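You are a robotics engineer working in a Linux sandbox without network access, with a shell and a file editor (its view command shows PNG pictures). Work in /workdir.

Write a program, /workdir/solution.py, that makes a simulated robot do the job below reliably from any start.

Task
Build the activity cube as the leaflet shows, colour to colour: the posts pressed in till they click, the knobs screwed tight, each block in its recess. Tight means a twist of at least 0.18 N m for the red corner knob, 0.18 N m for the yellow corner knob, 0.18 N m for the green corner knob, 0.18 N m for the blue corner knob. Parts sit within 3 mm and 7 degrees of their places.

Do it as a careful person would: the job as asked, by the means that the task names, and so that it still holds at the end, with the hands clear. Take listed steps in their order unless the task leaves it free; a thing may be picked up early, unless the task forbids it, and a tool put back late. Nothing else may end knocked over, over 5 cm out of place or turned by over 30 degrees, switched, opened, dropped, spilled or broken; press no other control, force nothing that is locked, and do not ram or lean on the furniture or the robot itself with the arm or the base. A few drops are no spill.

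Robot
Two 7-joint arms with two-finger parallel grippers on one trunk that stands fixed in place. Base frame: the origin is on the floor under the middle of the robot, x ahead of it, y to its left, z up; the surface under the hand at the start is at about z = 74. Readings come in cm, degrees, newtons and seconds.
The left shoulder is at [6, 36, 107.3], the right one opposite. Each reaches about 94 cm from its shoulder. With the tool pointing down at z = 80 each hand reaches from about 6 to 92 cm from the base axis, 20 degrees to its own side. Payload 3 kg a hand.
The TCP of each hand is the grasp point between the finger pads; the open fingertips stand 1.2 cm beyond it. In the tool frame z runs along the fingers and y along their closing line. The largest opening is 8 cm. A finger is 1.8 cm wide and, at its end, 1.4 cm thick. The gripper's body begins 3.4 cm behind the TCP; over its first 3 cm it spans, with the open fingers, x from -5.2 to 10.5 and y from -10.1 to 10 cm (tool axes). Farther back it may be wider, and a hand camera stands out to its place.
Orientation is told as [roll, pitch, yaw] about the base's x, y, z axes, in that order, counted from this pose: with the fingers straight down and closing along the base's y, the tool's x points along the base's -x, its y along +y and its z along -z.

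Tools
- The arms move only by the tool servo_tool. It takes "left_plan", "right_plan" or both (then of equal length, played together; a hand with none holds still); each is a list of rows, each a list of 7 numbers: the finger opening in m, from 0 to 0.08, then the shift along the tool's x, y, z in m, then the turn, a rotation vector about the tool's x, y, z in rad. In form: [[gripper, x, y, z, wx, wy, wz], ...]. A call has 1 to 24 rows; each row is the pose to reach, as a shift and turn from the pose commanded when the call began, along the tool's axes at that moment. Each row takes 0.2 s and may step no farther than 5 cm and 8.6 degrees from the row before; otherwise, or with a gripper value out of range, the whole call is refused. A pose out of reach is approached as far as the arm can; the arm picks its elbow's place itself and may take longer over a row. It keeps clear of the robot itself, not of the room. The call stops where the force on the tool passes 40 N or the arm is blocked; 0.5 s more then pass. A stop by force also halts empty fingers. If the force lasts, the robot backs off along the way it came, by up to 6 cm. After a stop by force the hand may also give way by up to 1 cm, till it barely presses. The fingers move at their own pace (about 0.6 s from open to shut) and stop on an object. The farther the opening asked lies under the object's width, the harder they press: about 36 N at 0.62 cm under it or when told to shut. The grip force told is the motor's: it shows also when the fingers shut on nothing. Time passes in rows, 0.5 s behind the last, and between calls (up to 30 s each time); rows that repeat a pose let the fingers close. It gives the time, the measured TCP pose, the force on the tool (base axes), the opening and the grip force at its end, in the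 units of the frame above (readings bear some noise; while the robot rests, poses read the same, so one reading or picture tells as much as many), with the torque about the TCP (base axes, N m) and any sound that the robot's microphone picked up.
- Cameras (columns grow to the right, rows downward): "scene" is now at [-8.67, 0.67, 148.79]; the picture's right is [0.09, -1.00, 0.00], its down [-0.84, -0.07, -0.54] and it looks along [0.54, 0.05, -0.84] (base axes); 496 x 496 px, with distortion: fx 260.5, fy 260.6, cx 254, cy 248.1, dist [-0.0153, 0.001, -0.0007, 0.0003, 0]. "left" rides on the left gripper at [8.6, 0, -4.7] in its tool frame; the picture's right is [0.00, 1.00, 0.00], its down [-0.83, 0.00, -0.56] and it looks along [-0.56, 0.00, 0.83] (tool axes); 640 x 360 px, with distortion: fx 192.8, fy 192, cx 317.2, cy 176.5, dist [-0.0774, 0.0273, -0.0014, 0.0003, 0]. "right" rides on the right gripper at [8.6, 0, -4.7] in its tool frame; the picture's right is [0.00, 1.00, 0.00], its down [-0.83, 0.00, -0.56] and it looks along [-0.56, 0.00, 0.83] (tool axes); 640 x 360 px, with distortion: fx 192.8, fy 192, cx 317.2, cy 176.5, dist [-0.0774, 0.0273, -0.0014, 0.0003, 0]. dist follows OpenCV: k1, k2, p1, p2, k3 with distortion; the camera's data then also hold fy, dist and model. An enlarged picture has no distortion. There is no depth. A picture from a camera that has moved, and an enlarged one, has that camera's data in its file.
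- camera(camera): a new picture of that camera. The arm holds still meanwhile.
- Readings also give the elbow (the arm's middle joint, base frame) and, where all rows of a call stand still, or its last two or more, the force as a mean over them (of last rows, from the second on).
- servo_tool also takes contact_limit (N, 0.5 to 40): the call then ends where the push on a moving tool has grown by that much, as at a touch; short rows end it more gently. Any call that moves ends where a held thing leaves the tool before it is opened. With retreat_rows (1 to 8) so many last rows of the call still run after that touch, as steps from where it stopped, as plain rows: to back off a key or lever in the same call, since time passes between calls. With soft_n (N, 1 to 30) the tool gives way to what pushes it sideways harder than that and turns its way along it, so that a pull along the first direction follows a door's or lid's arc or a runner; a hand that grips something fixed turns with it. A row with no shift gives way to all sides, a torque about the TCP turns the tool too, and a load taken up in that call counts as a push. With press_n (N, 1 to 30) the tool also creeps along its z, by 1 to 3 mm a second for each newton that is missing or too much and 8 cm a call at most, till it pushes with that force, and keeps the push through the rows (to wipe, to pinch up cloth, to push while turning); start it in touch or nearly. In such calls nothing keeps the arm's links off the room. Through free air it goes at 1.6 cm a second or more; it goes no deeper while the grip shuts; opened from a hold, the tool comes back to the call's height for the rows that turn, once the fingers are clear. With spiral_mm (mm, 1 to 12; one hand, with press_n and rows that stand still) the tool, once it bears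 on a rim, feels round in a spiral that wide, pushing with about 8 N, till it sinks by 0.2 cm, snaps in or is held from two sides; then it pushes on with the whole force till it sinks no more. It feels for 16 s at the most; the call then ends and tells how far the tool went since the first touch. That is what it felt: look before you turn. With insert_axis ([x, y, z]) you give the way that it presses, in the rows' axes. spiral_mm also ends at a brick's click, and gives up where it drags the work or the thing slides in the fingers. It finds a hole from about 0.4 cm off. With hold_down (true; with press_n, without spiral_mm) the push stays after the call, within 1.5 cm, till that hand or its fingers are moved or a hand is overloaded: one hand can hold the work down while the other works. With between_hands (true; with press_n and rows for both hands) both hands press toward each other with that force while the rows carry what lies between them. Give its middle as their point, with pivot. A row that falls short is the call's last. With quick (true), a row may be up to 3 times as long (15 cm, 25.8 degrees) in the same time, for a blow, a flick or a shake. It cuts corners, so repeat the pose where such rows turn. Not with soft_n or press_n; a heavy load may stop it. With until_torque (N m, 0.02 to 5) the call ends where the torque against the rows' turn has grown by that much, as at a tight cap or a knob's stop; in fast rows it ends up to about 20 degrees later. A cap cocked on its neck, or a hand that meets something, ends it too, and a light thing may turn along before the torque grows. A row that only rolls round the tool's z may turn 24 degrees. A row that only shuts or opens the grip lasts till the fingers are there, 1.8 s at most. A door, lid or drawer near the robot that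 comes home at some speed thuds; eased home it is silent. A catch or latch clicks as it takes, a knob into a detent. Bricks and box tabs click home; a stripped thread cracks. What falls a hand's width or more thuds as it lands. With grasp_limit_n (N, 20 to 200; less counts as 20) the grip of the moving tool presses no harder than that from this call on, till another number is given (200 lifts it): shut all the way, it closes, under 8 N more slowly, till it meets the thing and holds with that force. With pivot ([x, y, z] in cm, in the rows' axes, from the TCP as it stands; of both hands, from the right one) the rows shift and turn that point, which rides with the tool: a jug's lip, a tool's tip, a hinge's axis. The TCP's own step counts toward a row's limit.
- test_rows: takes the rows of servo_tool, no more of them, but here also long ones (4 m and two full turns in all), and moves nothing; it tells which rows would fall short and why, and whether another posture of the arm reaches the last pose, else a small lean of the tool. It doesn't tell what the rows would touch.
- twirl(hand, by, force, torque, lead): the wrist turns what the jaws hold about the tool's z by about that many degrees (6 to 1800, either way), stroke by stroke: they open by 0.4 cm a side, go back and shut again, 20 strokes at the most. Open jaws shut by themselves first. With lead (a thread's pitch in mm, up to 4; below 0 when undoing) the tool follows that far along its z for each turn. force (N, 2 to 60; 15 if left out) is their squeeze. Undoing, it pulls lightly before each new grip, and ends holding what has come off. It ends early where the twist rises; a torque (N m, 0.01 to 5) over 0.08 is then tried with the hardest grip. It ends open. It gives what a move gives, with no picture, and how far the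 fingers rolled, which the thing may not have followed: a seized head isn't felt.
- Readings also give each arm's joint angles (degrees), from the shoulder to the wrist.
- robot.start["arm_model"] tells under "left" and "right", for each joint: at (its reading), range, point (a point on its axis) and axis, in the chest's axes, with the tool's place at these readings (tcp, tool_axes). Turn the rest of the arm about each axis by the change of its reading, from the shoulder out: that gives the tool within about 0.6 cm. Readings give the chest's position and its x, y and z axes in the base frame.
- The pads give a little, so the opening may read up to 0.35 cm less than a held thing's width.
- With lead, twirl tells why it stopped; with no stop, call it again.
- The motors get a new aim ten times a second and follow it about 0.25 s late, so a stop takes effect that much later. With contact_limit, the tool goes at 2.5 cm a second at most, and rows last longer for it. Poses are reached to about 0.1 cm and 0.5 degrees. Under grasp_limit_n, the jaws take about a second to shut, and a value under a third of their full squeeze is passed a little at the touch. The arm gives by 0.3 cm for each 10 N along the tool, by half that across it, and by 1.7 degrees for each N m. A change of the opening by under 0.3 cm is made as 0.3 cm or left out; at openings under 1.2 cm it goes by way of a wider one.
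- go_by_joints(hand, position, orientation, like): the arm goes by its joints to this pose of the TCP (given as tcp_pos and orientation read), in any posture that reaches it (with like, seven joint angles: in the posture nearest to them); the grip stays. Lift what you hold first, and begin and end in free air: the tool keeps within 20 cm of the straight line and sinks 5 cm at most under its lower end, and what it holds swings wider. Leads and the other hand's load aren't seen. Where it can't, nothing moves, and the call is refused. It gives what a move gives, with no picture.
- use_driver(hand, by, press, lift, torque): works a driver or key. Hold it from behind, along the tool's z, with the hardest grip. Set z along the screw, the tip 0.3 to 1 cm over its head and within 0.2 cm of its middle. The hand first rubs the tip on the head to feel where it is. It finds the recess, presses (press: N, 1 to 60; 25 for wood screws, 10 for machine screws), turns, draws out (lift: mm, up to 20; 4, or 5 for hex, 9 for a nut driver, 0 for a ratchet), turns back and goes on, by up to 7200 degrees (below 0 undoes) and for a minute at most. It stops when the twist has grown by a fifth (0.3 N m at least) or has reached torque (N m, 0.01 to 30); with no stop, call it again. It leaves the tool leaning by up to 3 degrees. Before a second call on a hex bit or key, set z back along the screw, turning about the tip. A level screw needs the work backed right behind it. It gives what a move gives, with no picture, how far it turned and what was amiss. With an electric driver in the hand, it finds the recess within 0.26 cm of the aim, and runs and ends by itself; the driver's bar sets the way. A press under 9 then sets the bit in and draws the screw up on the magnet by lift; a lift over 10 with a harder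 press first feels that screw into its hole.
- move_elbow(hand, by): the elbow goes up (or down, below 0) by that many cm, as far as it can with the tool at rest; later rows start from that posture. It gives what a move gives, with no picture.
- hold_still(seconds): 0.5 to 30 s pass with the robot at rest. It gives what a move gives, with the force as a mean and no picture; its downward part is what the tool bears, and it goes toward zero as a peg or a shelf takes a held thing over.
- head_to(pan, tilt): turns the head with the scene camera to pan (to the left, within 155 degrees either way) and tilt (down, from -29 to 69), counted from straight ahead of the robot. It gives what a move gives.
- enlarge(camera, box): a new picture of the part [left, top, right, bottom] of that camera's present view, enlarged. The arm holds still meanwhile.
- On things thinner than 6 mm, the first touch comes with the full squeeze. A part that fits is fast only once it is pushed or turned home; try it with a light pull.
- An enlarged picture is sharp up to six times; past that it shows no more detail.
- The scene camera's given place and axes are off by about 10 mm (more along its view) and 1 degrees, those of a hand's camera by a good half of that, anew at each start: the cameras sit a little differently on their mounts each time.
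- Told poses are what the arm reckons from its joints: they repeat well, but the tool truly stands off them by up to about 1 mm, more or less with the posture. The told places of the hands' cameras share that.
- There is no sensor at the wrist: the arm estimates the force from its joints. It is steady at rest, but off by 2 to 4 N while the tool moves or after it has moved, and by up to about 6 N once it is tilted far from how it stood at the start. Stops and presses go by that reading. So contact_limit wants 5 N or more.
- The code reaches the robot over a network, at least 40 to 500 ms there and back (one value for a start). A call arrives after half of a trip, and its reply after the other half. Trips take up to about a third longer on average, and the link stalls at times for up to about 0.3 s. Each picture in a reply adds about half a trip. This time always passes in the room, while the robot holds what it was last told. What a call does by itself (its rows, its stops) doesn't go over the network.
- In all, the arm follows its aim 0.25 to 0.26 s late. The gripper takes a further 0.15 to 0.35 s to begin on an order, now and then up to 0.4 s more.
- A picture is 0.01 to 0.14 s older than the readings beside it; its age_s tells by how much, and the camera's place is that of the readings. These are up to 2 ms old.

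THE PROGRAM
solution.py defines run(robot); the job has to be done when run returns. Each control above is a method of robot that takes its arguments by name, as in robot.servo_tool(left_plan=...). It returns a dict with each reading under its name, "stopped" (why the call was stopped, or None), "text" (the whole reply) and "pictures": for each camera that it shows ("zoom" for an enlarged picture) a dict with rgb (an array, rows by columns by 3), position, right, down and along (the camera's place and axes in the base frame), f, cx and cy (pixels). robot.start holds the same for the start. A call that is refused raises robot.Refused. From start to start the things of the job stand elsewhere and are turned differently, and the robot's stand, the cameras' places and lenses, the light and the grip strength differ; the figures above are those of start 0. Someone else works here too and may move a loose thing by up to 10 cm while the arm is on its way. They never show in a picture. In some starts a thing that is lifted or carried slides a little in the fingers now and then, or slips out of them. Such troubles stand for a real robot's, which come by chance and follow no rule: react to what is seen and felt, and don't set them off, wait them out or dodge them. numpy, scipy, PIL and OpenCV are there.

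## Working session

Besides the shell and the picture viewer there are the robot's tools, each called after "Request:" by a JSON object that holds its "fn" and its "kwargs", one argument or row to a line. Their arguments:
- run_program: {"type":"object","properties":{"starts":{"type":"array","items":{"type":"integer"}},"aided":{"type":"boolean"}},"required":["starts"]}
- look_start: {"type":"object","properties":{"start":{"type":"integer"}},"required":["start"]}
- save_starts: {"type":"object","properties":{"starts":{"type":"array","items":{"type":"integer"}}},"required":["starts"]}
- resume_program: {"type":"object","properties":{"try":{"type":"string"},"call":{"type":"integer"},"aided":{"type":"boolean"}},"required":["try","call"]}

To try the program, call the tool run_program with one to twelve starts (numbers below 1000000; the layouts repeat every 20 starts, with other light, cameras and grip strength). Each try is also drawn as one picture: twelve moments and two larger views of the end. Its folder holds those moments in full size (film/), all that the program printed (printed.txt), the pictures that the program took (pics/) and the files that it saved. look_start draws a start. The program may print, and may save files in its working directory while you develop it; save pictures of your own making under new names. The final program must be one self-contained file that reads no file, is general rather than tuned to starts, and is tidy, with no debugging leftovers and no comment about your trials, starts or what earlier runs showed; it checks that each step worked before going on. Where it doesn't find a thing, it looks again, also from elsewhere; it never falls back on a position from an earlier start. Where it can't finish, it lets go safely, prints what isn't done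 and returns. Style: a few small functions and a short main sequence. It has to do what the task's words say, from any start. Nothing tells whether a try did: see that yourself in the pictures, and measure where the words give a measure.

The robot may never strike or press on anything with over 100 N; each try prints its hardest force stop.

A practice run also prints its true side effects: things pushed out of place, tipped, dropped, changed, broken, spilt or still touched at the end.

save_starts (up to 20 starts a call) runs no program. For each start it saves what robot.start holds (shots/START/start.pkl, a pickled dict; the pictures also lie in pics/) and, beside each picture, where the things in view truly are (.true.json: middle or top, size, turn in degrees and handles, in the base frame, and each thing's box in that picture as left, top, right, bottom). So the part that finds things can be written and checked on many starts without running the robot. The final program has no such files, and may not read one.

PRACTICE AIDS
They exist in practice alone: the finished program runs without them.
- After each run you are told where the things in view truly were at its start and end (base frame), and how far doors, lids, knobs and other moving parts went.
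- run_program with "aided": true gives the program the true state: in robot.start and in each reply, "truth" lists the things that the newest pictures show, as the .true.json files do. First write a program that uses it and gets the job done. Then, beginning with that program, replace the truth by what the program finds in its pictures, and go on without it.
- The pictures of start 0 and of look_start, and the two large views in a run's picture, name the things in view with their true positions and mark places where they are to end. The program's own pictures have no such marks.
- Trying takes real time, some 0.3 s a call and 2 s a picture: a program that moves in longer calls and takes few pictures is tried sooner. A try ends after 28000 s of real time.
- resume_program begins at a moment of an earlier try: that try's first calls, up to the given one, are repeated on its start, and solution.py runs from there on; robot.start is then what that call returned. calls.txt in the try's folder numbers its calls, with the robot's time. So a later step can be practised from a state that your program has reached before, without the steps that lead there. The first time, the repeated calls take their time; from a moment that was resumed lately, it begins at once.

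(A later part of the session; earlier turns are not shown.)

Request:
{"fn": "run_program", "kwargs": {
  "starts": [50,51,52,53,54,55,56,57,58,59]
}}

```text
start 50: the program ran to its end; ended at 1754 s after 620 calls; force stops 0; side effects: none; picture: runs/032_start50/film.png
truly, at the start (base frame, cm): cube base middle [62.5, 0.7, 75.0], turned -90.0 degrees; orange sun panel middle [64.6, -21.3, 78.6], turned -90.0 degrees; purple star panel middle [52.2, -21.3, 78.6], turned -90.0 degrees; teal raindrop panel middle [70.8, -21.3, 78.6], turned -90.0 degrees; pink heart panel middle [58.4, -21.3, 78.6], turned -90.0 degrees; cube lid middle [65.0, 27.2, 76.4], turned -90.0 degrees; red round block middle [51.1, 24.3, 75.9], turned -90.0 degrees; blue square block middle [51.1, 35.9, 75.9], turned -90.0 degrees; green triangle block middle [50.9, 30.6, 75.9], turned -60.0 degrees; yellow hexagon block middle [51.1, 18.5, 75.9], turned -90.0 degrees; red corner post middle [58.4, -31.8, 80.4], turned -90.0 degrees; red corner knob middle [64.6, -37.6, 75.4], turned -135.0 degrees; yellow corner post middle [70.8, -31.8, 80.4], turned -90.0 degrees; yellow corner knob middle [52.2, -37.6, 75.4], turned -135.0 degrees; green corner post middle [52.2, -31.8, 80.4], turned -90.0 degrees; green corner knob middle [70.8, -37.6, 75.4], turned -135.0 degrees
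truly, at the end (base frame, cm): cube base middle [62.4, 0.2, 75.0], turned -91.0 degrees; orange sun panel middle [55.6, 0.3, 80.2], turned -91.0 degrees; purple star panel middle [62.3, -6.5, 80.2], turned 179.0 degrees; teal raindrop panel middle [69.3, 0.0, 80.2], turned -91.0 degrees; pink heart panel middle [62.6, 7.1, 80.2], turned 179.0 degrees; cube lid middle [62.5, 0.2, 86.5], turned -91.0 degrees; red round block middle [57.5, 0.3, 86.6], turned -3.0 degrees; blue square block middle [62.3, -4.8, 86.6], turned -91.0 degrees; green triangle block middle [66.8, 0.5, 86.6], turned -61.0 degrees; yellow hexagon block middle [62.5, 5.2, 86.6], turned -31.0 degrees; red corner post middle [55.7, 7.2, 80.9], turned -91.0 degrees; red corner knob middle [55.7, 7.2, 86.9], turned -155.0 degrees; yellow corner post middle [55.5, -6.4, 80.9], turned -91.0 degrees; yellow corner knob middle [55.5, -6.4, 86.9], turned -147.0 degrees; green corner post middle [69.1, -6.7, 80.9], turned -91.0 degrees; green corner knob middle [69.1, -6.7, 86.9], turned -151.0 degrees
cpu 34

start 51: the program ran to its end; ended at 1792 s after 718 calls; force stops 0; side effects: wj round block on the floor; picture: runs/032_start51/film.png
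truly, at the start (base frame, cm): cube base middle [66.1, 5.0, 75.0], turned -91.0 degrees; orange sun panel middle [68.1, -17.8, 78.6], turned -90.0 degrees; purple star panel middle [55.7, -17.8, 78.6], turned -90.0 degrees; teal raindrop panel middle [74.3, -17.7, 78.6], turned -90.0 degrees; pink heart panel middle [61.9, -17.8, 78.6], turned -90.0 degrees; cube lid middle [68.6, 30.8, 76.4], turned -90.0 degrees; red round block middle [54.7, 27.9, 75.9], turned -90.0 degrees; blue square block middle [54.7, 39.5, 75.9], turned -90.0 degrees; green triangle block middle [54.4, 34.1, 75.9], turned -60.0 degrees; yellow hexagon block middle [54.7, 22.1, 75.9], turned -90.0 degrees; red corner post middle [61.9, -28.3, 80.4], turned -90.0 degrees; red corner knob middle [68.1, -34.1, 75.4], turned -135.0 degrees; yellow corner post middle [74.3, -28.2, 80.4], turned -90.0 degrees; yellow corner knob middle [55.7, -34.1, 75.4], turned -135.0 degrees; green corner post middle [55.7, -28.3, 80.4], turned -90.0 degrees; green corner knob middle [74.3, -34.0, 75.4], turned -135.0 degrees
truly, at the end (base frame, cm): cube base middle [59.7, 4.8, 75.0], turned -91.0 degrees; orange sun panel middle [52.9, 4.9, 80.2], turned -92.0 degrees; purple star panel middle [59.5, -2.0, 80.2], turned 179.0 degrees; teal raindrop panel middle [66.5, 4.6, 80.2], turned -91.0 degrees; pink heart panel middle [59.9, 11.6, 80.2], turned 178.0 degrees; cube lid middle [59.7, 4.8, 86.5], turned -92.0 degrees; red round block middle [-72.6, 59.5, 1.5], turned -29.0 degrees; blue square block middle [59.5, -0.1, 86.6], turned -92.0 degrees; green triangle block middle [64.1, 5.2, 86.6], turned -61.0 degrees; yellow hexagon block middle [59.8, 9.8, 86.6], turned -92.0 degrees; red corner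 post middle [53.0, 11.7, 80.9], turned -91.0 degrees; red corner knob middle [53.0, 11.7, 86.9], turned -153.0 degrees; yellow corner post middle [52.7, -1.9, 80.9], turned -92.0 degrees; yellow corner knob middle [52.7, -1.9, 86.9], turned -147.0 degrees; green corner post middle [66.3, -2.2, 80.9], turned -92.0 degrees; green corner knob middle [66.3, -2.2, 86.9], turned -153.0 degrees
403 teal panel Setback: it does not go into its place
1774 red block Setback: it slipped out of the fingers
1783 red block Setback: it is not to be seen
1783 red block Setback: it is not to be seen
1783 red block Setback: it is not to be seen
1783 red block Setback: it is not to be seen
1783 red block Stopped, as it is not to be seen. Not done: red block
cpu 40

start 52: the program ran to its end; ended at 1815 s after 630 calls; force stops 0; side effects: none; picture: runs/032_start52/film.png
truly, at the start (base frame, cm): cube base middle [51.9, -2.8, 75.0], turned -90.0 degrees; orange sun panel middle [53.9, -24.8, 78.6], turned -90.0 degrees; purple star panel middle [41.5, -24.8, 78.6], turned -90.0 degrees; teal raindrop panel middle [60.1, -24.8, 78.6], turned -90.0 degrees; pink heart panel middle [47.7, -24.8, 78.6], turned -90.0 degrees; cube lid middle [54.4, 23.7, 76.4], turned -90.0 degrees; red round block middle [40.5, 20.8, 75.9], turned -90.0 degrees; blue square block middle [40.5, 32.4, 75.9], turned -90.0 degrees; green triangle block middle [40.3, 27.0, 75.9], turned -60.0 degrees; yellow hexagon block middle [40.5, 15.0, 75.9], turned -90.0 degrees; red corner post middle [47.7, -35.3, 80.4], turned -90.0 degrees; red corner knob middle [53.9, -41.1, 75.4], turned -135.0 degrees; yellow corner post middle [60.1, -35.3, 80.4], turned -90.0 degrees; yellow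 corner knob middle [41.5, -41.1, 75.4], turned -135.0 degrees; green corner post middle [41.5, -35.3, 80.4], turned -90.0 degrees; green corner knob middle [60.1, -41.1, 75.4], turned -135.0 degrees
truly, at the end (base frame, cm): cube base middle [51.9, -3.0, 75.0], turned -91.0 degrees; orange sun panel middle [45.2, -2.9, 80.2], turned -90.0 degrees; purple star panel middle [52.0, -9.8, 80.2], turned 180.0 degrees; teal raindrop panel middle [58.8, -3.0, 80.2], turned -91.0 degrees; pink heart panel middle [52.1, 3.8, 80.2], turned 180.0 degrees; cube lid middle [52.0, -3.0, 86.5], turned -91.0 degrees; red round block middle [47.1, -2.9, 86.6], turned -7.0 degrees; blue square block middle [52.0, -8.0, 86.6], turned -90.0 degrees; green triangle block middle [56.6, -2.5, 86.6], turned -61.0 degrees; yellow hexagon block middle [52.2, 2.0, 86.6], turned -30.0 degrees; red corner post middle [45.2, 3.9, 80.9], turned -91.0 degrees; red corner knob middle [45.2, 3.9, 86.9], turned -148.0 degrees; yellow corner post middle [45.1, -9.7, 80.9], turned -90.0 degrees; yellow corner knob middle [45.1, -9.7, 86.9], turned -147.0 degrees; green corner post middle [58.7, -9.8, 80.9], turned -91.0 degrees; green corner knob middle [58.7, -9.8, 86.9], turned -152.0 degrees
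cpu 35

start 53: the program ran to its end; ended at 1728 s after 629 calls; force stops 0; side effects: none; picture: runs/032_start53/film.png
truly, at the start (base frame, cm): cube base middle [61.5, 8.9, 75.0], turned -96.0 degrees; orange sun panel middle [64.5, -14.2, 78.6], turned -90.0 degrees; purple star panel middle [52.1, -14.2, 78.6], turned -90.0 degrees; teal raindrop panel middle [70.7, -14.2, 78.6], turned -90.0 degrees; pink heart panel middle [58.3, -14.2, 78.6], turned -90.0 degrees; cube lid middle [64.7, 35.6, 76.4], turned -88.0 degrees; red round block middle [50.9, 32.3, 75.9], turned -88.0 degrees; blue square block middle [50.6, 43.9, 75.9], turned -88.0 degrees; green triangle block middle [50.4, 38.5, 75.9], turned -58.0 degrees; yellow hexagon block middle [51.0, 26.5, 75.9], turned -88.0 degrees; red corner post middle [58.3, -24.7, 80.4], turned -90.0 degrees; red corner knob middle [64.5, -30.5, 75.4], turned -135.0 degrees; yellow corner post middle [70.7, -24.7, 80.4], turned -90.0 degrees; yellow corner knob middle [52.1, -30.5, 75.4], turned -135.0 degrees; green corner post middle [52.1, -24.7, 80.4], turned -90.0 degrees; green corner knob middle [70.7, -30.5, 75.4], turned -135.0 degrees
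truly, at the end (base frame, cm): cube base middle [56.6, 9.3, 75.0], turned -96.0 degrees; orange sun panel middle [49.8, 10.0, 80.2], turned -96.0 degrees; purple star panel middle [55.8, 2.5, 80.2], turned 173.0 degrees; teal raindrop panel middle [63.4, 8.4, 80.2], turned -96.0 degrees; pink heart panel middle [57.4, 16.0, 80.2], turned 173.0 degrees; cube lid middle [56.7, 9.3, 86.5], turned -97.0 degrees; red round block middle [51.8, 9.9, 86.6], turned -13.0 degrees; blue square block middle [56.0, 4.3, 86.6], turned -97.0 degrees; green triangle block middle [61.0, 8.3, 86.6], turned 54.0 degrees; yellow hexagon block middle [57.2, 14.2, 86.6], turned -36.0 degrees; red corner post middle [50.6, 16.8, 80.9], turned -97.0 degrees; red corner knob middle [50.6, 16.8, 86.9], turned -158.0 degrees; yellow corner post middle [49.1, 3.2, 80.9], turned -97.0 degrees; yellow corner knob middle [49.1, 3.3, 86.9], turned -159.0 degrees; green corner post middle [62.6, 1.7, 80.9], turned -96.0 degrees; green corner knob middle [62.6, 1.7, 86.9], turned -149.0 degrees
cpu 34

start 54: the program ran to its end; ended at 1637 s after 619 calls; force stops 0; side effects: none; picture: runs/032_start54/film.png
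truly, at the start (base frame, cm): cube base middle [59.0, 4.3, 75.0], turned -90.0 degrees; orange sun panel middle [61.0, -17.8, 78.6], turned -90.0 degrees; purple star panel middle [48.6, -17.8, 78.6], turned -90.0 degrees; teal raindrop panel middle [67.2, -17.8, 78.6], turned -90.0 degrees; pink heart panel middle [54.8, -17.8, 78.6], turned -90.0 degrees; cube lid middle [61.5, 30.8, 76.4], turned -90.0 degrees; red round block middle [47.6, 27.9, 75.9], turned -90.0 degrees; blue square block middle [47.6, 39.5, 75.9], turned -90.0 degrees; green triangle block middle [47.3, 34.1, 75.9], turned -60.0 degrees; yellow hexagon block middle [47.6, 22.1, 75.9], turned -90.0 degrees; red corner post middle [54.8, -28.3, 80.4], turned -90.0 degrees; red corner knob middle [61.0, -34.1, 75.4], turned -135.0 degrees; yellow corner post middle [67.2, -28.3, 80.4], turned -90.0 degrees; yellow corner knob middle [48.6, -34.1, 75.4], turned -135.0 degrees; green corner post middle [48.6, -28.3, 80.4], turned -90.0 degrees; green corner knob middle [67.2, -34.1, 75.4], turned -135.0 degrees
truly, at the end (base frame, cm): cube base middle [58.9, 4.7, 75.0], turned -90.0 degrees; orange sun panel middle [52.1, 4.7, 80.2], turned -90.0 degrees; purple star panel middle [59.0, -2.1, 80.2], turned 180.0 degrees; teal raindrop panel middle [65.7, 4.7, 80.2], turned -90.0 degrees; pink heart panel middle [58.9, 11.5, 80.2], turned 180.0 degrees; cube lid middle [59.0, 4.7, 86.5], turned -90.0 degrees; red round block middle [54.0, 4.7, 86.6], turned -8.0 degrees; blue square block middle [58.9, -0.3, 86.6], turned -91.0 degrees; green triangle block middle [63.4, 5.1, 86.6], turned -60.0 degrees; yellow hexagon block middle [59.0, 9.6, 86.6], turned -30.0 degrees; red corner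 post middle [52.1, 11.5, 80.9], turned -90.0 degrees; red corner knob middle [52.1, 11.5, 86.9], turned -147.0 degrees; yellow corner post middle [52.1, -2.1, 80.9], turned -90.0 degrees; yellow corner knob middle [52.1, -2.1, 86.9], turned -137.0 degrees; green corner post middle [65.7, -2.1, 80.9], turned -90.0 degrees; green corner knob middle [65.7, -2.1, 86.9], turned -148.0 degrees
cpu 36

start 55: the program ran to its end; ended at 1936 s after 796 calls; force stops 0; side effects: none; picture: runs/032_start55/film.png
truly, at the start (base frame, cm): cube base middle [59.0, 11.3, 75.0], turned -90.0 degrees; orange sun panel middle [61.0, -10.7, 78.6], turned -90.0 degrees; purple star panel middle [48.6, -10.7, 78.6], turned -90.0 degrees; teal raindrop panel middle [67.2, -10.7, 78.6], turned -90.0 degrees; pink heart panel middle [54.8, -10.7, 78.6], turned -90.0 degrees; cube lid middle [61.5, 37.8, 76.4], turned -90.0 degrees; red round block middle [47.6, 34.9, 75.9], turned -90.0 degrees; blue square block middle [47.6, 46.5, 75.9], turned -90.0 degrees; green triangle block middle [47.3, 41.2, 75.9], turned -60.0 degrees; yellow hexagon block middle [47.6, 29.1, 75.9], turned -90.0 degrees; red corner post middle [54.8, -21.2, 80.4], turned -90.0 degrees; red corner knob middle [61.0, -27.0, 75.4], turned -135.0 degrees; yellow corner post middle [67.2, -21.2, 80.4], turned -90.0 degrees; yellow corner knob middle [48.6, -27.0, 75.4], turned -135.0 degrees; green corner post middle [48.6, -21.2, 80.4], turned -90.0 degrees; green corner knob middle [67.2, -27.0, 75.4], turned -135.0 degrees
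truly, at the end (base frame, cm): cube base middle [53.5, 11.0, 75.0], turned -93.0 degrees; orange sun panel middle [46.6, 11.3, 80.2], turned -92.0 degrees; purple star panel middle [53.1, 4.2, 80.2], turned 178.0 degrees; teal raindrop panel middle [60.2, 10.6, 80.2], turned -92.0 degrees; pink heart panel middle [53.7, 17.8, 80.2], turned 177.0 degrees; cube lid middle [53.4, 11.0, 86.5], turned -93.0 degrees; red round block middle [48.5, 11.2, 86.6], turned -7.0 degrees; blue square block middle [53.1, 6.0, 86.6], turned -94.0 degrees; green triangle block middle [57.9, 11.2, 86.6], turned -63.0 degrees; yellow hexagon block middle [53.7, 15.9, 86.6], turned -93.0 degrees; red corner post middle [47.0, 18.1, 80.9], turned -93.0 degrees; red corner knob middle [47.0, 18.1, 86.9], turned -150.0 degrees; yellow corner post middle [46.4, 4.5, 80.9], turned -93.0 degrees; yellow corner knob middle [46.4, 4.5, 86.9], turned -153.0 degrees; green corner post middle [59.9, 3.9, 80.9], turned -93.0 degrees; green corner knob middle [59.9, 3.9, 86.9], turned -142.0 degrees
586 orange panel Setback: it does not go into its place
668 orange panel Setback: it does not go into its place
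cpu 46

start 56: the program ran to its end; ended at 1751 s after 648 calls; force stops 0; side effects: none; picture: runs/032_start56/film.png
truly, at the start (base frame, cm): cube base middle [62.1, 1.2, 75.0], turned -93.0 degrees; orange sun panel middle [64.6, -21.3, 78.6], turned -90.0 degrees; purple star panel middle [52.2, -21.3, 78.6], turned -90.0 degrees; teal raindrop panel middle [70.8, -21.3, 78.6], turned -90.0 degrees; pink heart panel middle [58.4, -21.3, 78.6], turned -90.0 degrees; cube lid middle [65.0, 27.2, 76.4], turned -90.0 degrees; red round block middle [51.1, 24.3, 75.9], turned -90.0 degrees; blue square block middle [51.1, 35.9, 75.9], turned -90.0 degrees; green triangle block middle [50.9, 30.6, 75.9], turned -60.0 degrees; yellow hexagon block middle [51.1, 18.5, 75.9], turned -90.0 degrees; red corner post middle [58.4, -31.8, 80.4], turned -90.0 degrees; red corner knob middle [64.6, -37.6, 75.4], turned -135.0 degrees; yellow corner post middle [70.8, -31.8, 80.4], turned -90.0 degrees; yellow corner knob middle [52.2, -37.6, 75.4], turned -135.0 degrees; green corner post middle [52.2, -31.8, 80.4], turned -90.0 degrees; green corner knob middle [70.8, -37.6, 75.4], turned -135.0 degrees
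truly, at the end (base frame, cm): cube base middle [61.9, 1.2, 75.0], turned -94.0 degrees; orange sun panel middle [55.1, 1.7, 80.2], turned -94.0 degrees; purple star panel middle [61.4, -5.5, 80.2], turned 176.0 degrees; teal raindrop panel middle [68.7, 0.8, 80.2], turned -94.0 degrees; pink heart panel middle [62.3, 8.1, 80.2], turned 176.0 degrees; cube lid middle [62.0, 1.3, 86.5], turned -94.0 degrees; red round block middle [57.0, 1.5, 86.6], turned -19.0 degrees; blue square block middle [61.7, -3.7, 86.6], turned -94.0 degrees; green triangle block middle [66.5, 1.4, 86.6], turned -64.0 degrees; yellow hexagon block middle [62.4, 6.3, 86.6], turned -94.0 degrees; red corner post middle [55.6, 8.5, 80.9], turned -94.0 degrees; red corner knob middle [55.6, 8.5, 86.9], turned -152.0 degrees; yellow corner post middle [54.7, -5.1, 80.9], turned -94.0 degrees; yellow corner knob middle [54.7, -5.1, 86.9], turned -150.0 degrees; green corner post middle [68.2, -6.0, 80.9], turned -94.0 degrees; green corner knob middle [68.2, -6.0, 86.9], turned -143.0 degrees
1689 red block Setback: it is no longer where it was
cpu 44

start 57: the program ran to its end; ended at 1677 s after 621 calls; force stops 0; side effects: none; picture: runs/032_start57/film.png
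truly, at the start (base frame, cm): cube base middle [62.5, 7.8, 75.0], turned -90.0 degrees; orange sun panel middle [64.6, -14.2, 78.6], turned -90.0 degrees; purple star panel middle [52.2, -14.2, 78.6], turned -90.0 degrees; teal raindrop panel middle [70.8, -14.2, 78.6], turned -90.0 degrees; pink heart panel middle [58.4, -14.2, 78.6], turned -90.0 degrees; cube lid middle [64.4, 34.9, 76.4], turned -90.0 degrees; red round block middle [50.5, 31.8, 75.9], turned -90.0 degrees; blue square block middle [50.4, 43.4, 75.9], turned -90.0 degrees; green triangle block middle [50.2, 38.1, 75.9], turned -60.0 degrees; yellow hexagon block middle [50.5, 26.0, 75.9], turned -90.0 degrees; red corner post middle [58.4, -24.7, 80.4], turned -90.0 degrees; red corner knob middle [64.6, -30.5, 75.4], turned -135.0 degrees; yellow corner post middle [70.8, -24.7, 80.4], turned -90.0 degrees; yellow corner knob middle [52.2, -30.5, 75.4], turned -135.0 degrees; green corner post middle [52.2, -24.7, 80.4], turned -90.0 degrees; green corner knob middle [70.8, -30.5, 75.4], turned -135.0 degrees
truly, at the end (base frame, cm): cube base middle [57.6, 7.8, 75.0], turned -91.0 degrees; orange sun panel middle [50.8, 8.1, 80.2], turned -91.0 degrees; purple star panel middle [57.4, 1.1, 80.2], turned 179.0 degrees; teal raindrop panel middle [64.5, 7.6, 80.2], turned -91.0 degrees; pink heart panel middle [57.9, 14.7, 80.2], turned 179.0 degrees; cube lid middle [57.7, 7.9, 86.5], turned -92.0 degrees; red round block middle [52.6, 8.0, 86.6], turned -10.0 degrees; blue square block middle [57.6, 2.9, 86.6], turned -92.0 degrees; green triangle block middle [62.0, 7.4, 86.6], turned 58.0 degrees; yellow hexagon block middle [57.8, 12.9, 86.6], turned -31.0 degrees; red corner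 post middle [51.0, 14.8, 80.9], turned -91.0 degrees; red corner knob middle [51.0, 14.8, 86.9], turned -155.0 degrees; yellow corner post middle [50.7, 1.2, 80.9], turned -91.0 degrees; yellow corner knob middle [50.7, 1.2, 86.9], turned -161.0 degrees; green corner post middle [64.3, 0.9, 80.9], turned -92.0 degrees; green corner knob middle [64.3, 0.9, 86.9], turned -138.0 degrees
cpu 35

start 58: the program ran to its end; ended at 1667 s after 620 calls; force stops 0; side effects: none; picture: runs/032_start58/film.png
truly, at the start (base frame, cm): cube base middle [59.0, 4.3, 75.0], turned -90.0 degrees; orange sun panel middle [61.0, -17.8, 78.6], turned -90.0 degrees; purple star panel middle [48.6, -17.8, 78.6], turned -90.0 degrees; teal raindrop panel middle [67.2, -17.8, 78.6], turned -90.0 degrees; pink heart panel middle [54.8, -17.8, 78.6], turned -90.0 degrees; cube lid middle [61.5, 30.8, 76.4], turned -90.0 degrees; red round block middle [47.6, 27.9, 75.9], turned -90.0 degrees; blue square block middle [47.6, 39.5, 75.9], turned -90.0 degrees; green triangle block middle [47.3, 34.1, 75.9], turned -60.0 degrees; yellow hexagon block middle [47.6, 22.1, 75.9], turned -90.0 degrees; red corner post middle [54.8, -28.3, 80.4], turned -90.0 degrees; red corner knob middle [61.0, -34.1, 75.4], turned -135.0 degrees; yellow corner post middle [67.2, -28.3, 80.4], turned -90.0 degrees; yellow corner knob middle [48.6, -34.1, 75.4], turned -135.0 degrees; green corner post middle [48.6, -28.3, 80.4], turned -90.0 degrees; green corner knob middle [67.2, -34.1, 75.4], turned -135.0 degrees
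truly, at the end (base frame, cm): cube base middle [58.2, 4.3, 75.0], turned -93.0 degrees; orange sun panel middle [51.4, 4.6, 80.2], turned -93.0 degrees; purple star panel middle [57.8, -2.5, 80.2], turned 177.0 degrees; teal raindrop panel middle [65.0, 3.9, 80.2], turned -93.0 degrees; pink heart panel middle [58.5, 11.1, 80.2], turned 177.0 degrees; cube lid middle [58.2, 4.3, 86.5], turned -93.0 degrees; red round block middle [53.3, 4.6, 86.6], turned -7.0 degrees; blue square block middle [57.9, -0.6, 86.6], turned -93.0 degrees; green triangle block middle [62.7, 4.5, 86.6], turned -64.0 degrees; yellow hexagon block middle [58.5, 9.4, 86.6], turned -93.0 degrees; red corner post middle [51.7, 11.5, 80.9], turned -93.0 degrees; red corner knob middle [51.7, 11.5, 86.9], turned -155.0 degrees; yellow corner post middle [51.1, -2.1, 80.9], turned -93.0 degrees; yellow corner knob middle [51.1, -2.1, 86.9], turned -157.0 degrees; green corner post middle [64.6, -2.8, 80.9], turned -93.0 degrees; green corner knob middle [64.6, -2.8, 86.9], turned -150.0 degrees
cpu 34

start 59: the program ran to its end; ended at 1689 s after 620 calls; force stops 0; side effects: none; picture: runs/032_start59/film.png
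truly, at the start (base frame, cm): cube base middle [59.0, 4.3, 75.0], turned -90.0 degrees; orange sun panel middle [61.0, -17.8, 78.6], turned -90.0 degrees; purple star panel middle [48.6, -17.8, 78.6], turned -90.0 degrees; teal raindrop panel middle [67.2, -17.8, 78.6], turned -90.0 degrees; pink heart panel middle [54.8, -17.8, 78.6], turned -90.0 degrees; cube lid middle [61.5, 30.8, 76.4], turned -90.0 degrees; red round block middle [47.6, 27.9, 75.9], turned -90.0 degrees; blue square block middle [47.6, 39.5, 75.9], turned -90.0 degrees; green triangle block middle [47.3, 34.1, 75.9], turned -60.0 degrees; yellow hexagon block middle [47.6, 22.1, 75.9], turned -90.0 degrees; red corner post middle [54.8, -28.3, 80.4], turned -90.0 degrees; red corner knob middle [61.0, -34.1, 75.4], turned -135.0 degrees; yellow corner post middle [67.2, -28.3, 80.4], turned -90.0 degrees; yellow corner knob middle [48.6, -34.1, 75.4], turned -135.0 degrees; green corner post middle [48.6, -28.3, 80.4], turned -90.0 degrees; green corner knob middle [67.2, -34.1, 75.4], turned -135.0 degrees
truly, at the end (base frame, cm): cube base middle [59.2, 3.8, 75.0], turned -92.0 degrees; orange sun panel middle [52.4, 4.1, 80.2], turned -92.0 degrees; purple star panel middle [58.9, -3.0, 80.2], turned 178.0 degrees; teal raindrop panel middle [66.0, 3.5, 80.2], turned -92.0 degrees; pink heart panel middle [59.4, 10.6, 80.2], turned 178.0 degrees; cube lid middle [59.3, 3.9, 86.5], turned -92.0 degrees; red round block middle [54.3, 4.0, 86.6], turned -6.0 degrees; blue square block middle [59.1, -1.1, 86.6], turned -92.0 degrees; green triangle block middle [63.7, 4.2, 86.6], turned -62.0 degrees; yellow hexagon block middle [59.4, 8.8, 86.6], turned -31.0 degrees; red corner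 post middle [52.6, 10.8, 80.9], turned -92.0 degrees; red corner knob middle [52.6, 10.8, 86.9], turned -151.0 degrees; yellow corner post middle [52.1, -2.8, 80.9], turned -92.0 degrees; yellow corner knob middle [52.1, -2.8, 86.9], turned -153.0 degrees; green corner post middle [65.7, -3.3, 80.9], turned -92.0 degrees; green corner knob middle [65.7, -3.3, 86.9], turned -151.0 degrees
cpu 34
```

```bash
cd /workdir; ./lg.sh runs/032_* | cut -c1-1900; grep -B12 -A2 "left the tool" runs/032_start51/log.txt | cut -c1-170
```

```text
## runs/032_start50 1753 s
snap 17; snap 22; snap 17; snap 22;  483 =  insert orange panel False [ 0.01  0.06  8.28 -0.02 -0.03 -0.07]; 487 orange panel held [0.01, -0.0, -0.02, -0.06, 1.23, -0.01]; tight 2335; tight 2; tight 2780; tight 42; tight 2564; tight 2; tight 2072; tight 2; 1742 red block press
## runs/032_start51 1783 s
snap 26; snap 12; snap 22; snap 22;  357 =  insert teal panel False [-0.03  0.08  8.22 -0.12  0.1  -0.03]; 361 teal panel held [0.02, 0.0, -0.01, -0.04, 1.08, -0.0];  369 =  insert teal panel False [ 0.03 -0.03  8.29 -0.41  0.13  0.2 ];  383 =  insert teal panel False [ 0.08 -0.02  8.3  -0.09  0.06  0.08]; 388 teal panel held [-0.21, -0.0, 0.49, -0.1, 1.85, -0.0]; 403 teal panel: Setback: it does not go into its place;  440 =  insert teal panel False [-0.02  0.03  8.27 -0.49  0.    0.12]; 444 teal panel held [-0.03, -0.0, -0.02, -0.03, 0.32, 0.0];  564 =  insert orange panel False [ 0.07  0.02  8.36 -0.22 -0.36 -0.18]; 568 orange panel held [-0.01, -0.0, -0.01, -0.02, 0.35, -0.01]; tight 2350; tight 2; tight 2406; tight 41; tight 2379; tight 2; tight 2071; tight 1; 1774 red block: w 1.89 stopped in row 11 (left hand): the held thing left the tool ['heard: thud']; 1774 red block: Setback: it slipped out of the fingers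; 1776 red block: w 3.26  ['heard: thud']; 1783 red block likeliest Head None; 1783 red block likeliest Head None; 1783 red block likeliest Arm None; 1783 red block likeliest Head None; 1783 red block likeliest Arm None; 1783 red block: Setback: it is not to be seen; 1783 red block likeliest Head None; 1783 red block likeliest Head None; 1783 red block likeliest Arm None; 1783 red block likeliest Head None; 1783 red block likeliest Arm None; 1783 red block: Setback: it is not to be seen; 1783 red block likeliest Head None; 1783 red block likeliest Head None; 1783 red block likeliest Arm None; 1783 red block likeliest Head None; 1783 red block likeliest Arm None; 1783 red block: Setback: it is not to be seen; 1783 red block likeliest Head None; 1783 red block likeliest Head None; 1783 red block likeliest Arm None; 1783 red block likeliest Head None; 1783 red block likeliest Arm None; 1783 red block: Setback: it is not to be seen; 1783 red block: Stopped, as
## runs/032_start52 1815 s
snap 22; snap 22; snap 22; snap 22; tight 2087; tight 1; tight 2076; tight 35; tight 2094; tight 1; 1397 red knob held [-0.01, -0.07, 0.27, -0.05, 0.0, 0.01]; tight 2102; tight 1; 1799 red block press; 1801 red block spiral  [-0.05, 0.02, -0.66]']
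## runs/032_start53 1727 s
snap 17; snap 17; snap 12; snap 26; tight 2094; tight 2; tight 2077; tight 2; 1059 yellow knob press; tight 2047; tight 0; tight 2625; tight 30; 1713 red block press; 1716 red block spiral  [-0.01, 0.01, -0.62]']
## runs/032_start54 1636 s
snap 22; 164 green post press; 167 green post spiral  [-0.04, -0.16, -0.85]']; snap 26; snap 22; snap 22; tight 2051; tight 1; tight 2088; tight 43; tight 2055; tight 2; tight 2098; tight 2; 1505 yellow block press; 1507 yellow block spiral  [-0.06, -0.02, -0.65]']; 1622 red block press; 1626 red block spiral  [-0.1, -0.03, -0.66]']
## runs/032_start55 1935 s
snap 22; snap 12; 223 yellow post held [-0.0, -0.05, 0.27, 0.25, 0.0, -0.12]; snap 22; snap 17;  395 =  insert teal panel False [-0.02  0.09  8.22 -0.39 -0.25  0.  ]; 399 teal panel held [-0.01, -0.01, -0.02, -0.01, 0.56, 0.01];  409 =  insert teal panel False [-0.07  0.1   8.27  0.15 -0.14 -0.38];  544 =  insert orange panel False [ 0.06 -0.03  8.36 -0.63 -0.2  -0.24]; 548 orange panel held [-0.0, -0.0, 0.0, 0.01, 0.04, 0.0];  555 =  insert orange panel False [ 0.04  0.13  8.24 -0.18 -0.22  0.15];  565 =  insert orange panel False [ 0.    0.1   8.29  0.11 -0.39  0.19]; 586 orange panel: Setback: it does not go into its place;  625 =  insert orange panel False [-0.02  0.12  8.23 -0.38 -0.13 -0.02]; 629 orange panel held [0.01, -0.0, -0.01, -0.03, 0.84, -0.0];  640 =  insert orange panel False [-0.02  0.18  8.2   0.08 -0.2   0.04];  652 =  insert orange panel False [ 0.01  0.1   8.36  0.12  0.23 -0.1 ]; 668 orange panel: Setback: it does not go into its place;  709 =  insert orange panel False [-0.05  0.11  8.32 -0.29 -0.13 -0.06]; 713 orange panel held [0.02, -0.0, -0.01, -0.02, 1.18, -0.0]; tight 2094; tight 2; tight 2087; tight 41; tight 2112; tight 1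; tight 2104; tight 1; 1755 yellow block press; 1847 blue block press; 1853 blue block spiral  [-0.38, 0.19, -0.07]']; 1858 blue block spiral  [-0.47, -0.1, 0.0]']; 1858 =  insert blue block False [-0.01 -0.79  0.31  0.49 -0.7  -0.16]; 1861 blue block held [-0.29, 0.0, 0.29, 0.1, 0.07, -0.1]; 1872 blue block press; 1876 blue block spiral  [-0.15, -0.04, -0.64]']; 1920 red block press; 1924 red block spiral  [-0.24, 0.1, -0.81]']
## runs/032_start56 1751 s
snap 22; snap 12; snap 22; snap 22; 442 purple panel held [-0.31, -0.03, 0.3, 0.07, 0.92, -0.08]; tight 2181; tight 2; tight 2149; tight 2; tight 2185; tight 2; tight 2043; tight 2; 1668 blue block press; 1689 red block: Setback: it is no longer where it was; 1731 red block press; 1739 red block spiral  [-0.36, -0.06, -0.9]']
## runs/032_start57 1677 s
snap 22; snap 12; snap 17; snap 17; tight 2185; tight 2; tight 2361; tight 2; tight 2492; tight 1; tight 2170; tight 2; 1629 blue block press
## runs/032_start58 1667 s
snap 17; snap 22; snap 12; snap 12; tight 2104; tight 2; tight 2087; tight 1; 1002 yellow knob held [-0.01, -0.06, 0.43, 0.01, 0.0, -0.01]; tight 2311; tight 0; tight 2098; tight 1; 1525 yellow block press; 1529 yellow block spiral  [-0.12, 0.04, -0.64]']; 1615 blue block press; 1619 blue block spiral  [-0.35, 0.09, -0.8]']
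## runs/032_start59 1688 s
snap 22; snap 22; snap 17; snap 17; tight 2183; tight 2; 767 green knob press;  767 =  insert green knob False [ 0.02 -0.01  1.04  0.14  0.2   0.05]; 770 green knob held [0.17, -0.0, 0.38, -0.0, -0.93, 0.0]; tight 2512; tight 1; tight 2376; tight 2; tight 2765; tight 2; 1550 yellow block press; 1554 yellow block spiral  [-0.17, -0.02, -0.68]']; 1636 blue block press; 1639 blue block spiral  [-0.17, 0.05, -0.71]']
1757    likeliest Head [ 54.6   28.63 -12.01]
1760   l servo  [54.58, 28.65, 91.95] [0.1, 0.2, -79.5] F [-1.3, -1.1, 1.7] w 4.51  
1762   l servo  [54.63, 28.72, 86.01] [0.2, 0.1, -79.3] F [-1.2, -1.1, 0.7] w 4.51  
1762   fit locate 208 [ 54.71  28.06  74.4  -86.53] d [-0.02  0.11  0.    0.    0.   -1.39] 1.0
1763   l servo  [54.71, 27.97, 86.04] [-0.2, -0.3, -86.7] F [-0.3, -1.9, 0.8] w 4.51  
1764   l servo  [54.71, 28.03, 79.96] [-0.2, 0.2, -86.7] F [-0.8, -3.5, 0.5] w 4.51  
1764   fit reach_for 209 [ 54.72  28.07  74.4  -86.66] d [-0.01  0.01  0.    0.    0.   -0.13] 1.0
1764    lift -0.03
1766   l servo  [54.71, 28.11, 79.55] [0.1, -0.2, -86.6] F [-0.6, -3.8, 1.3] w 4.51  
1767   l servo  [54.71, 28.1, 79.55] [0.1, -0.2, -86.7] F [-0.6, -3.8, 1.3] w 4.51  
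1769 . l servo {'contact_limit': 10} [54.73, 28.02, 76.9] [0.1, -0.2, -86.7] F [-0.5, -2.4, 1.0] w 4.51  
1771   l servo  [54.72, 28.06, 76.92] [0.1, 0.1, -86.7] F [-0.4, -2.5, 0.9] w 2.89  
1774 ! l servo  [54.7, 28.07, 92.59] [0.2, 0.1, -86.7] F [-0.2, -3.2, 0.2] w 1.89 stopped in row 11 (left hand): the held thing left the tool ['heard: thud']
1774 !! Setback: it slipped out of the fingers
1776 ! l servo  [54.72, 28.07, 92.57] [0.1, 0.1, -86.7] F [-0.4, -3.2, 0.4] w 3.26  ['heard: thud']
```

```bash
cd /workdir; ls; wc -l cube.py; cat solution.py
```

```text
__pycache__
arm.py
cal1.py
cal2.py
cube.py
dbg.py
dev.py
drop.py
exp.py
faults.py
lg.sh
lib0.py
meas.py
mont.py
my
pics
runs
shots
show.py
solution.py
start0
t1.py
t2.py
vis.py
961 cube.py
import sys; sys.path.insert(0,'/workdir')
from dev import run
```

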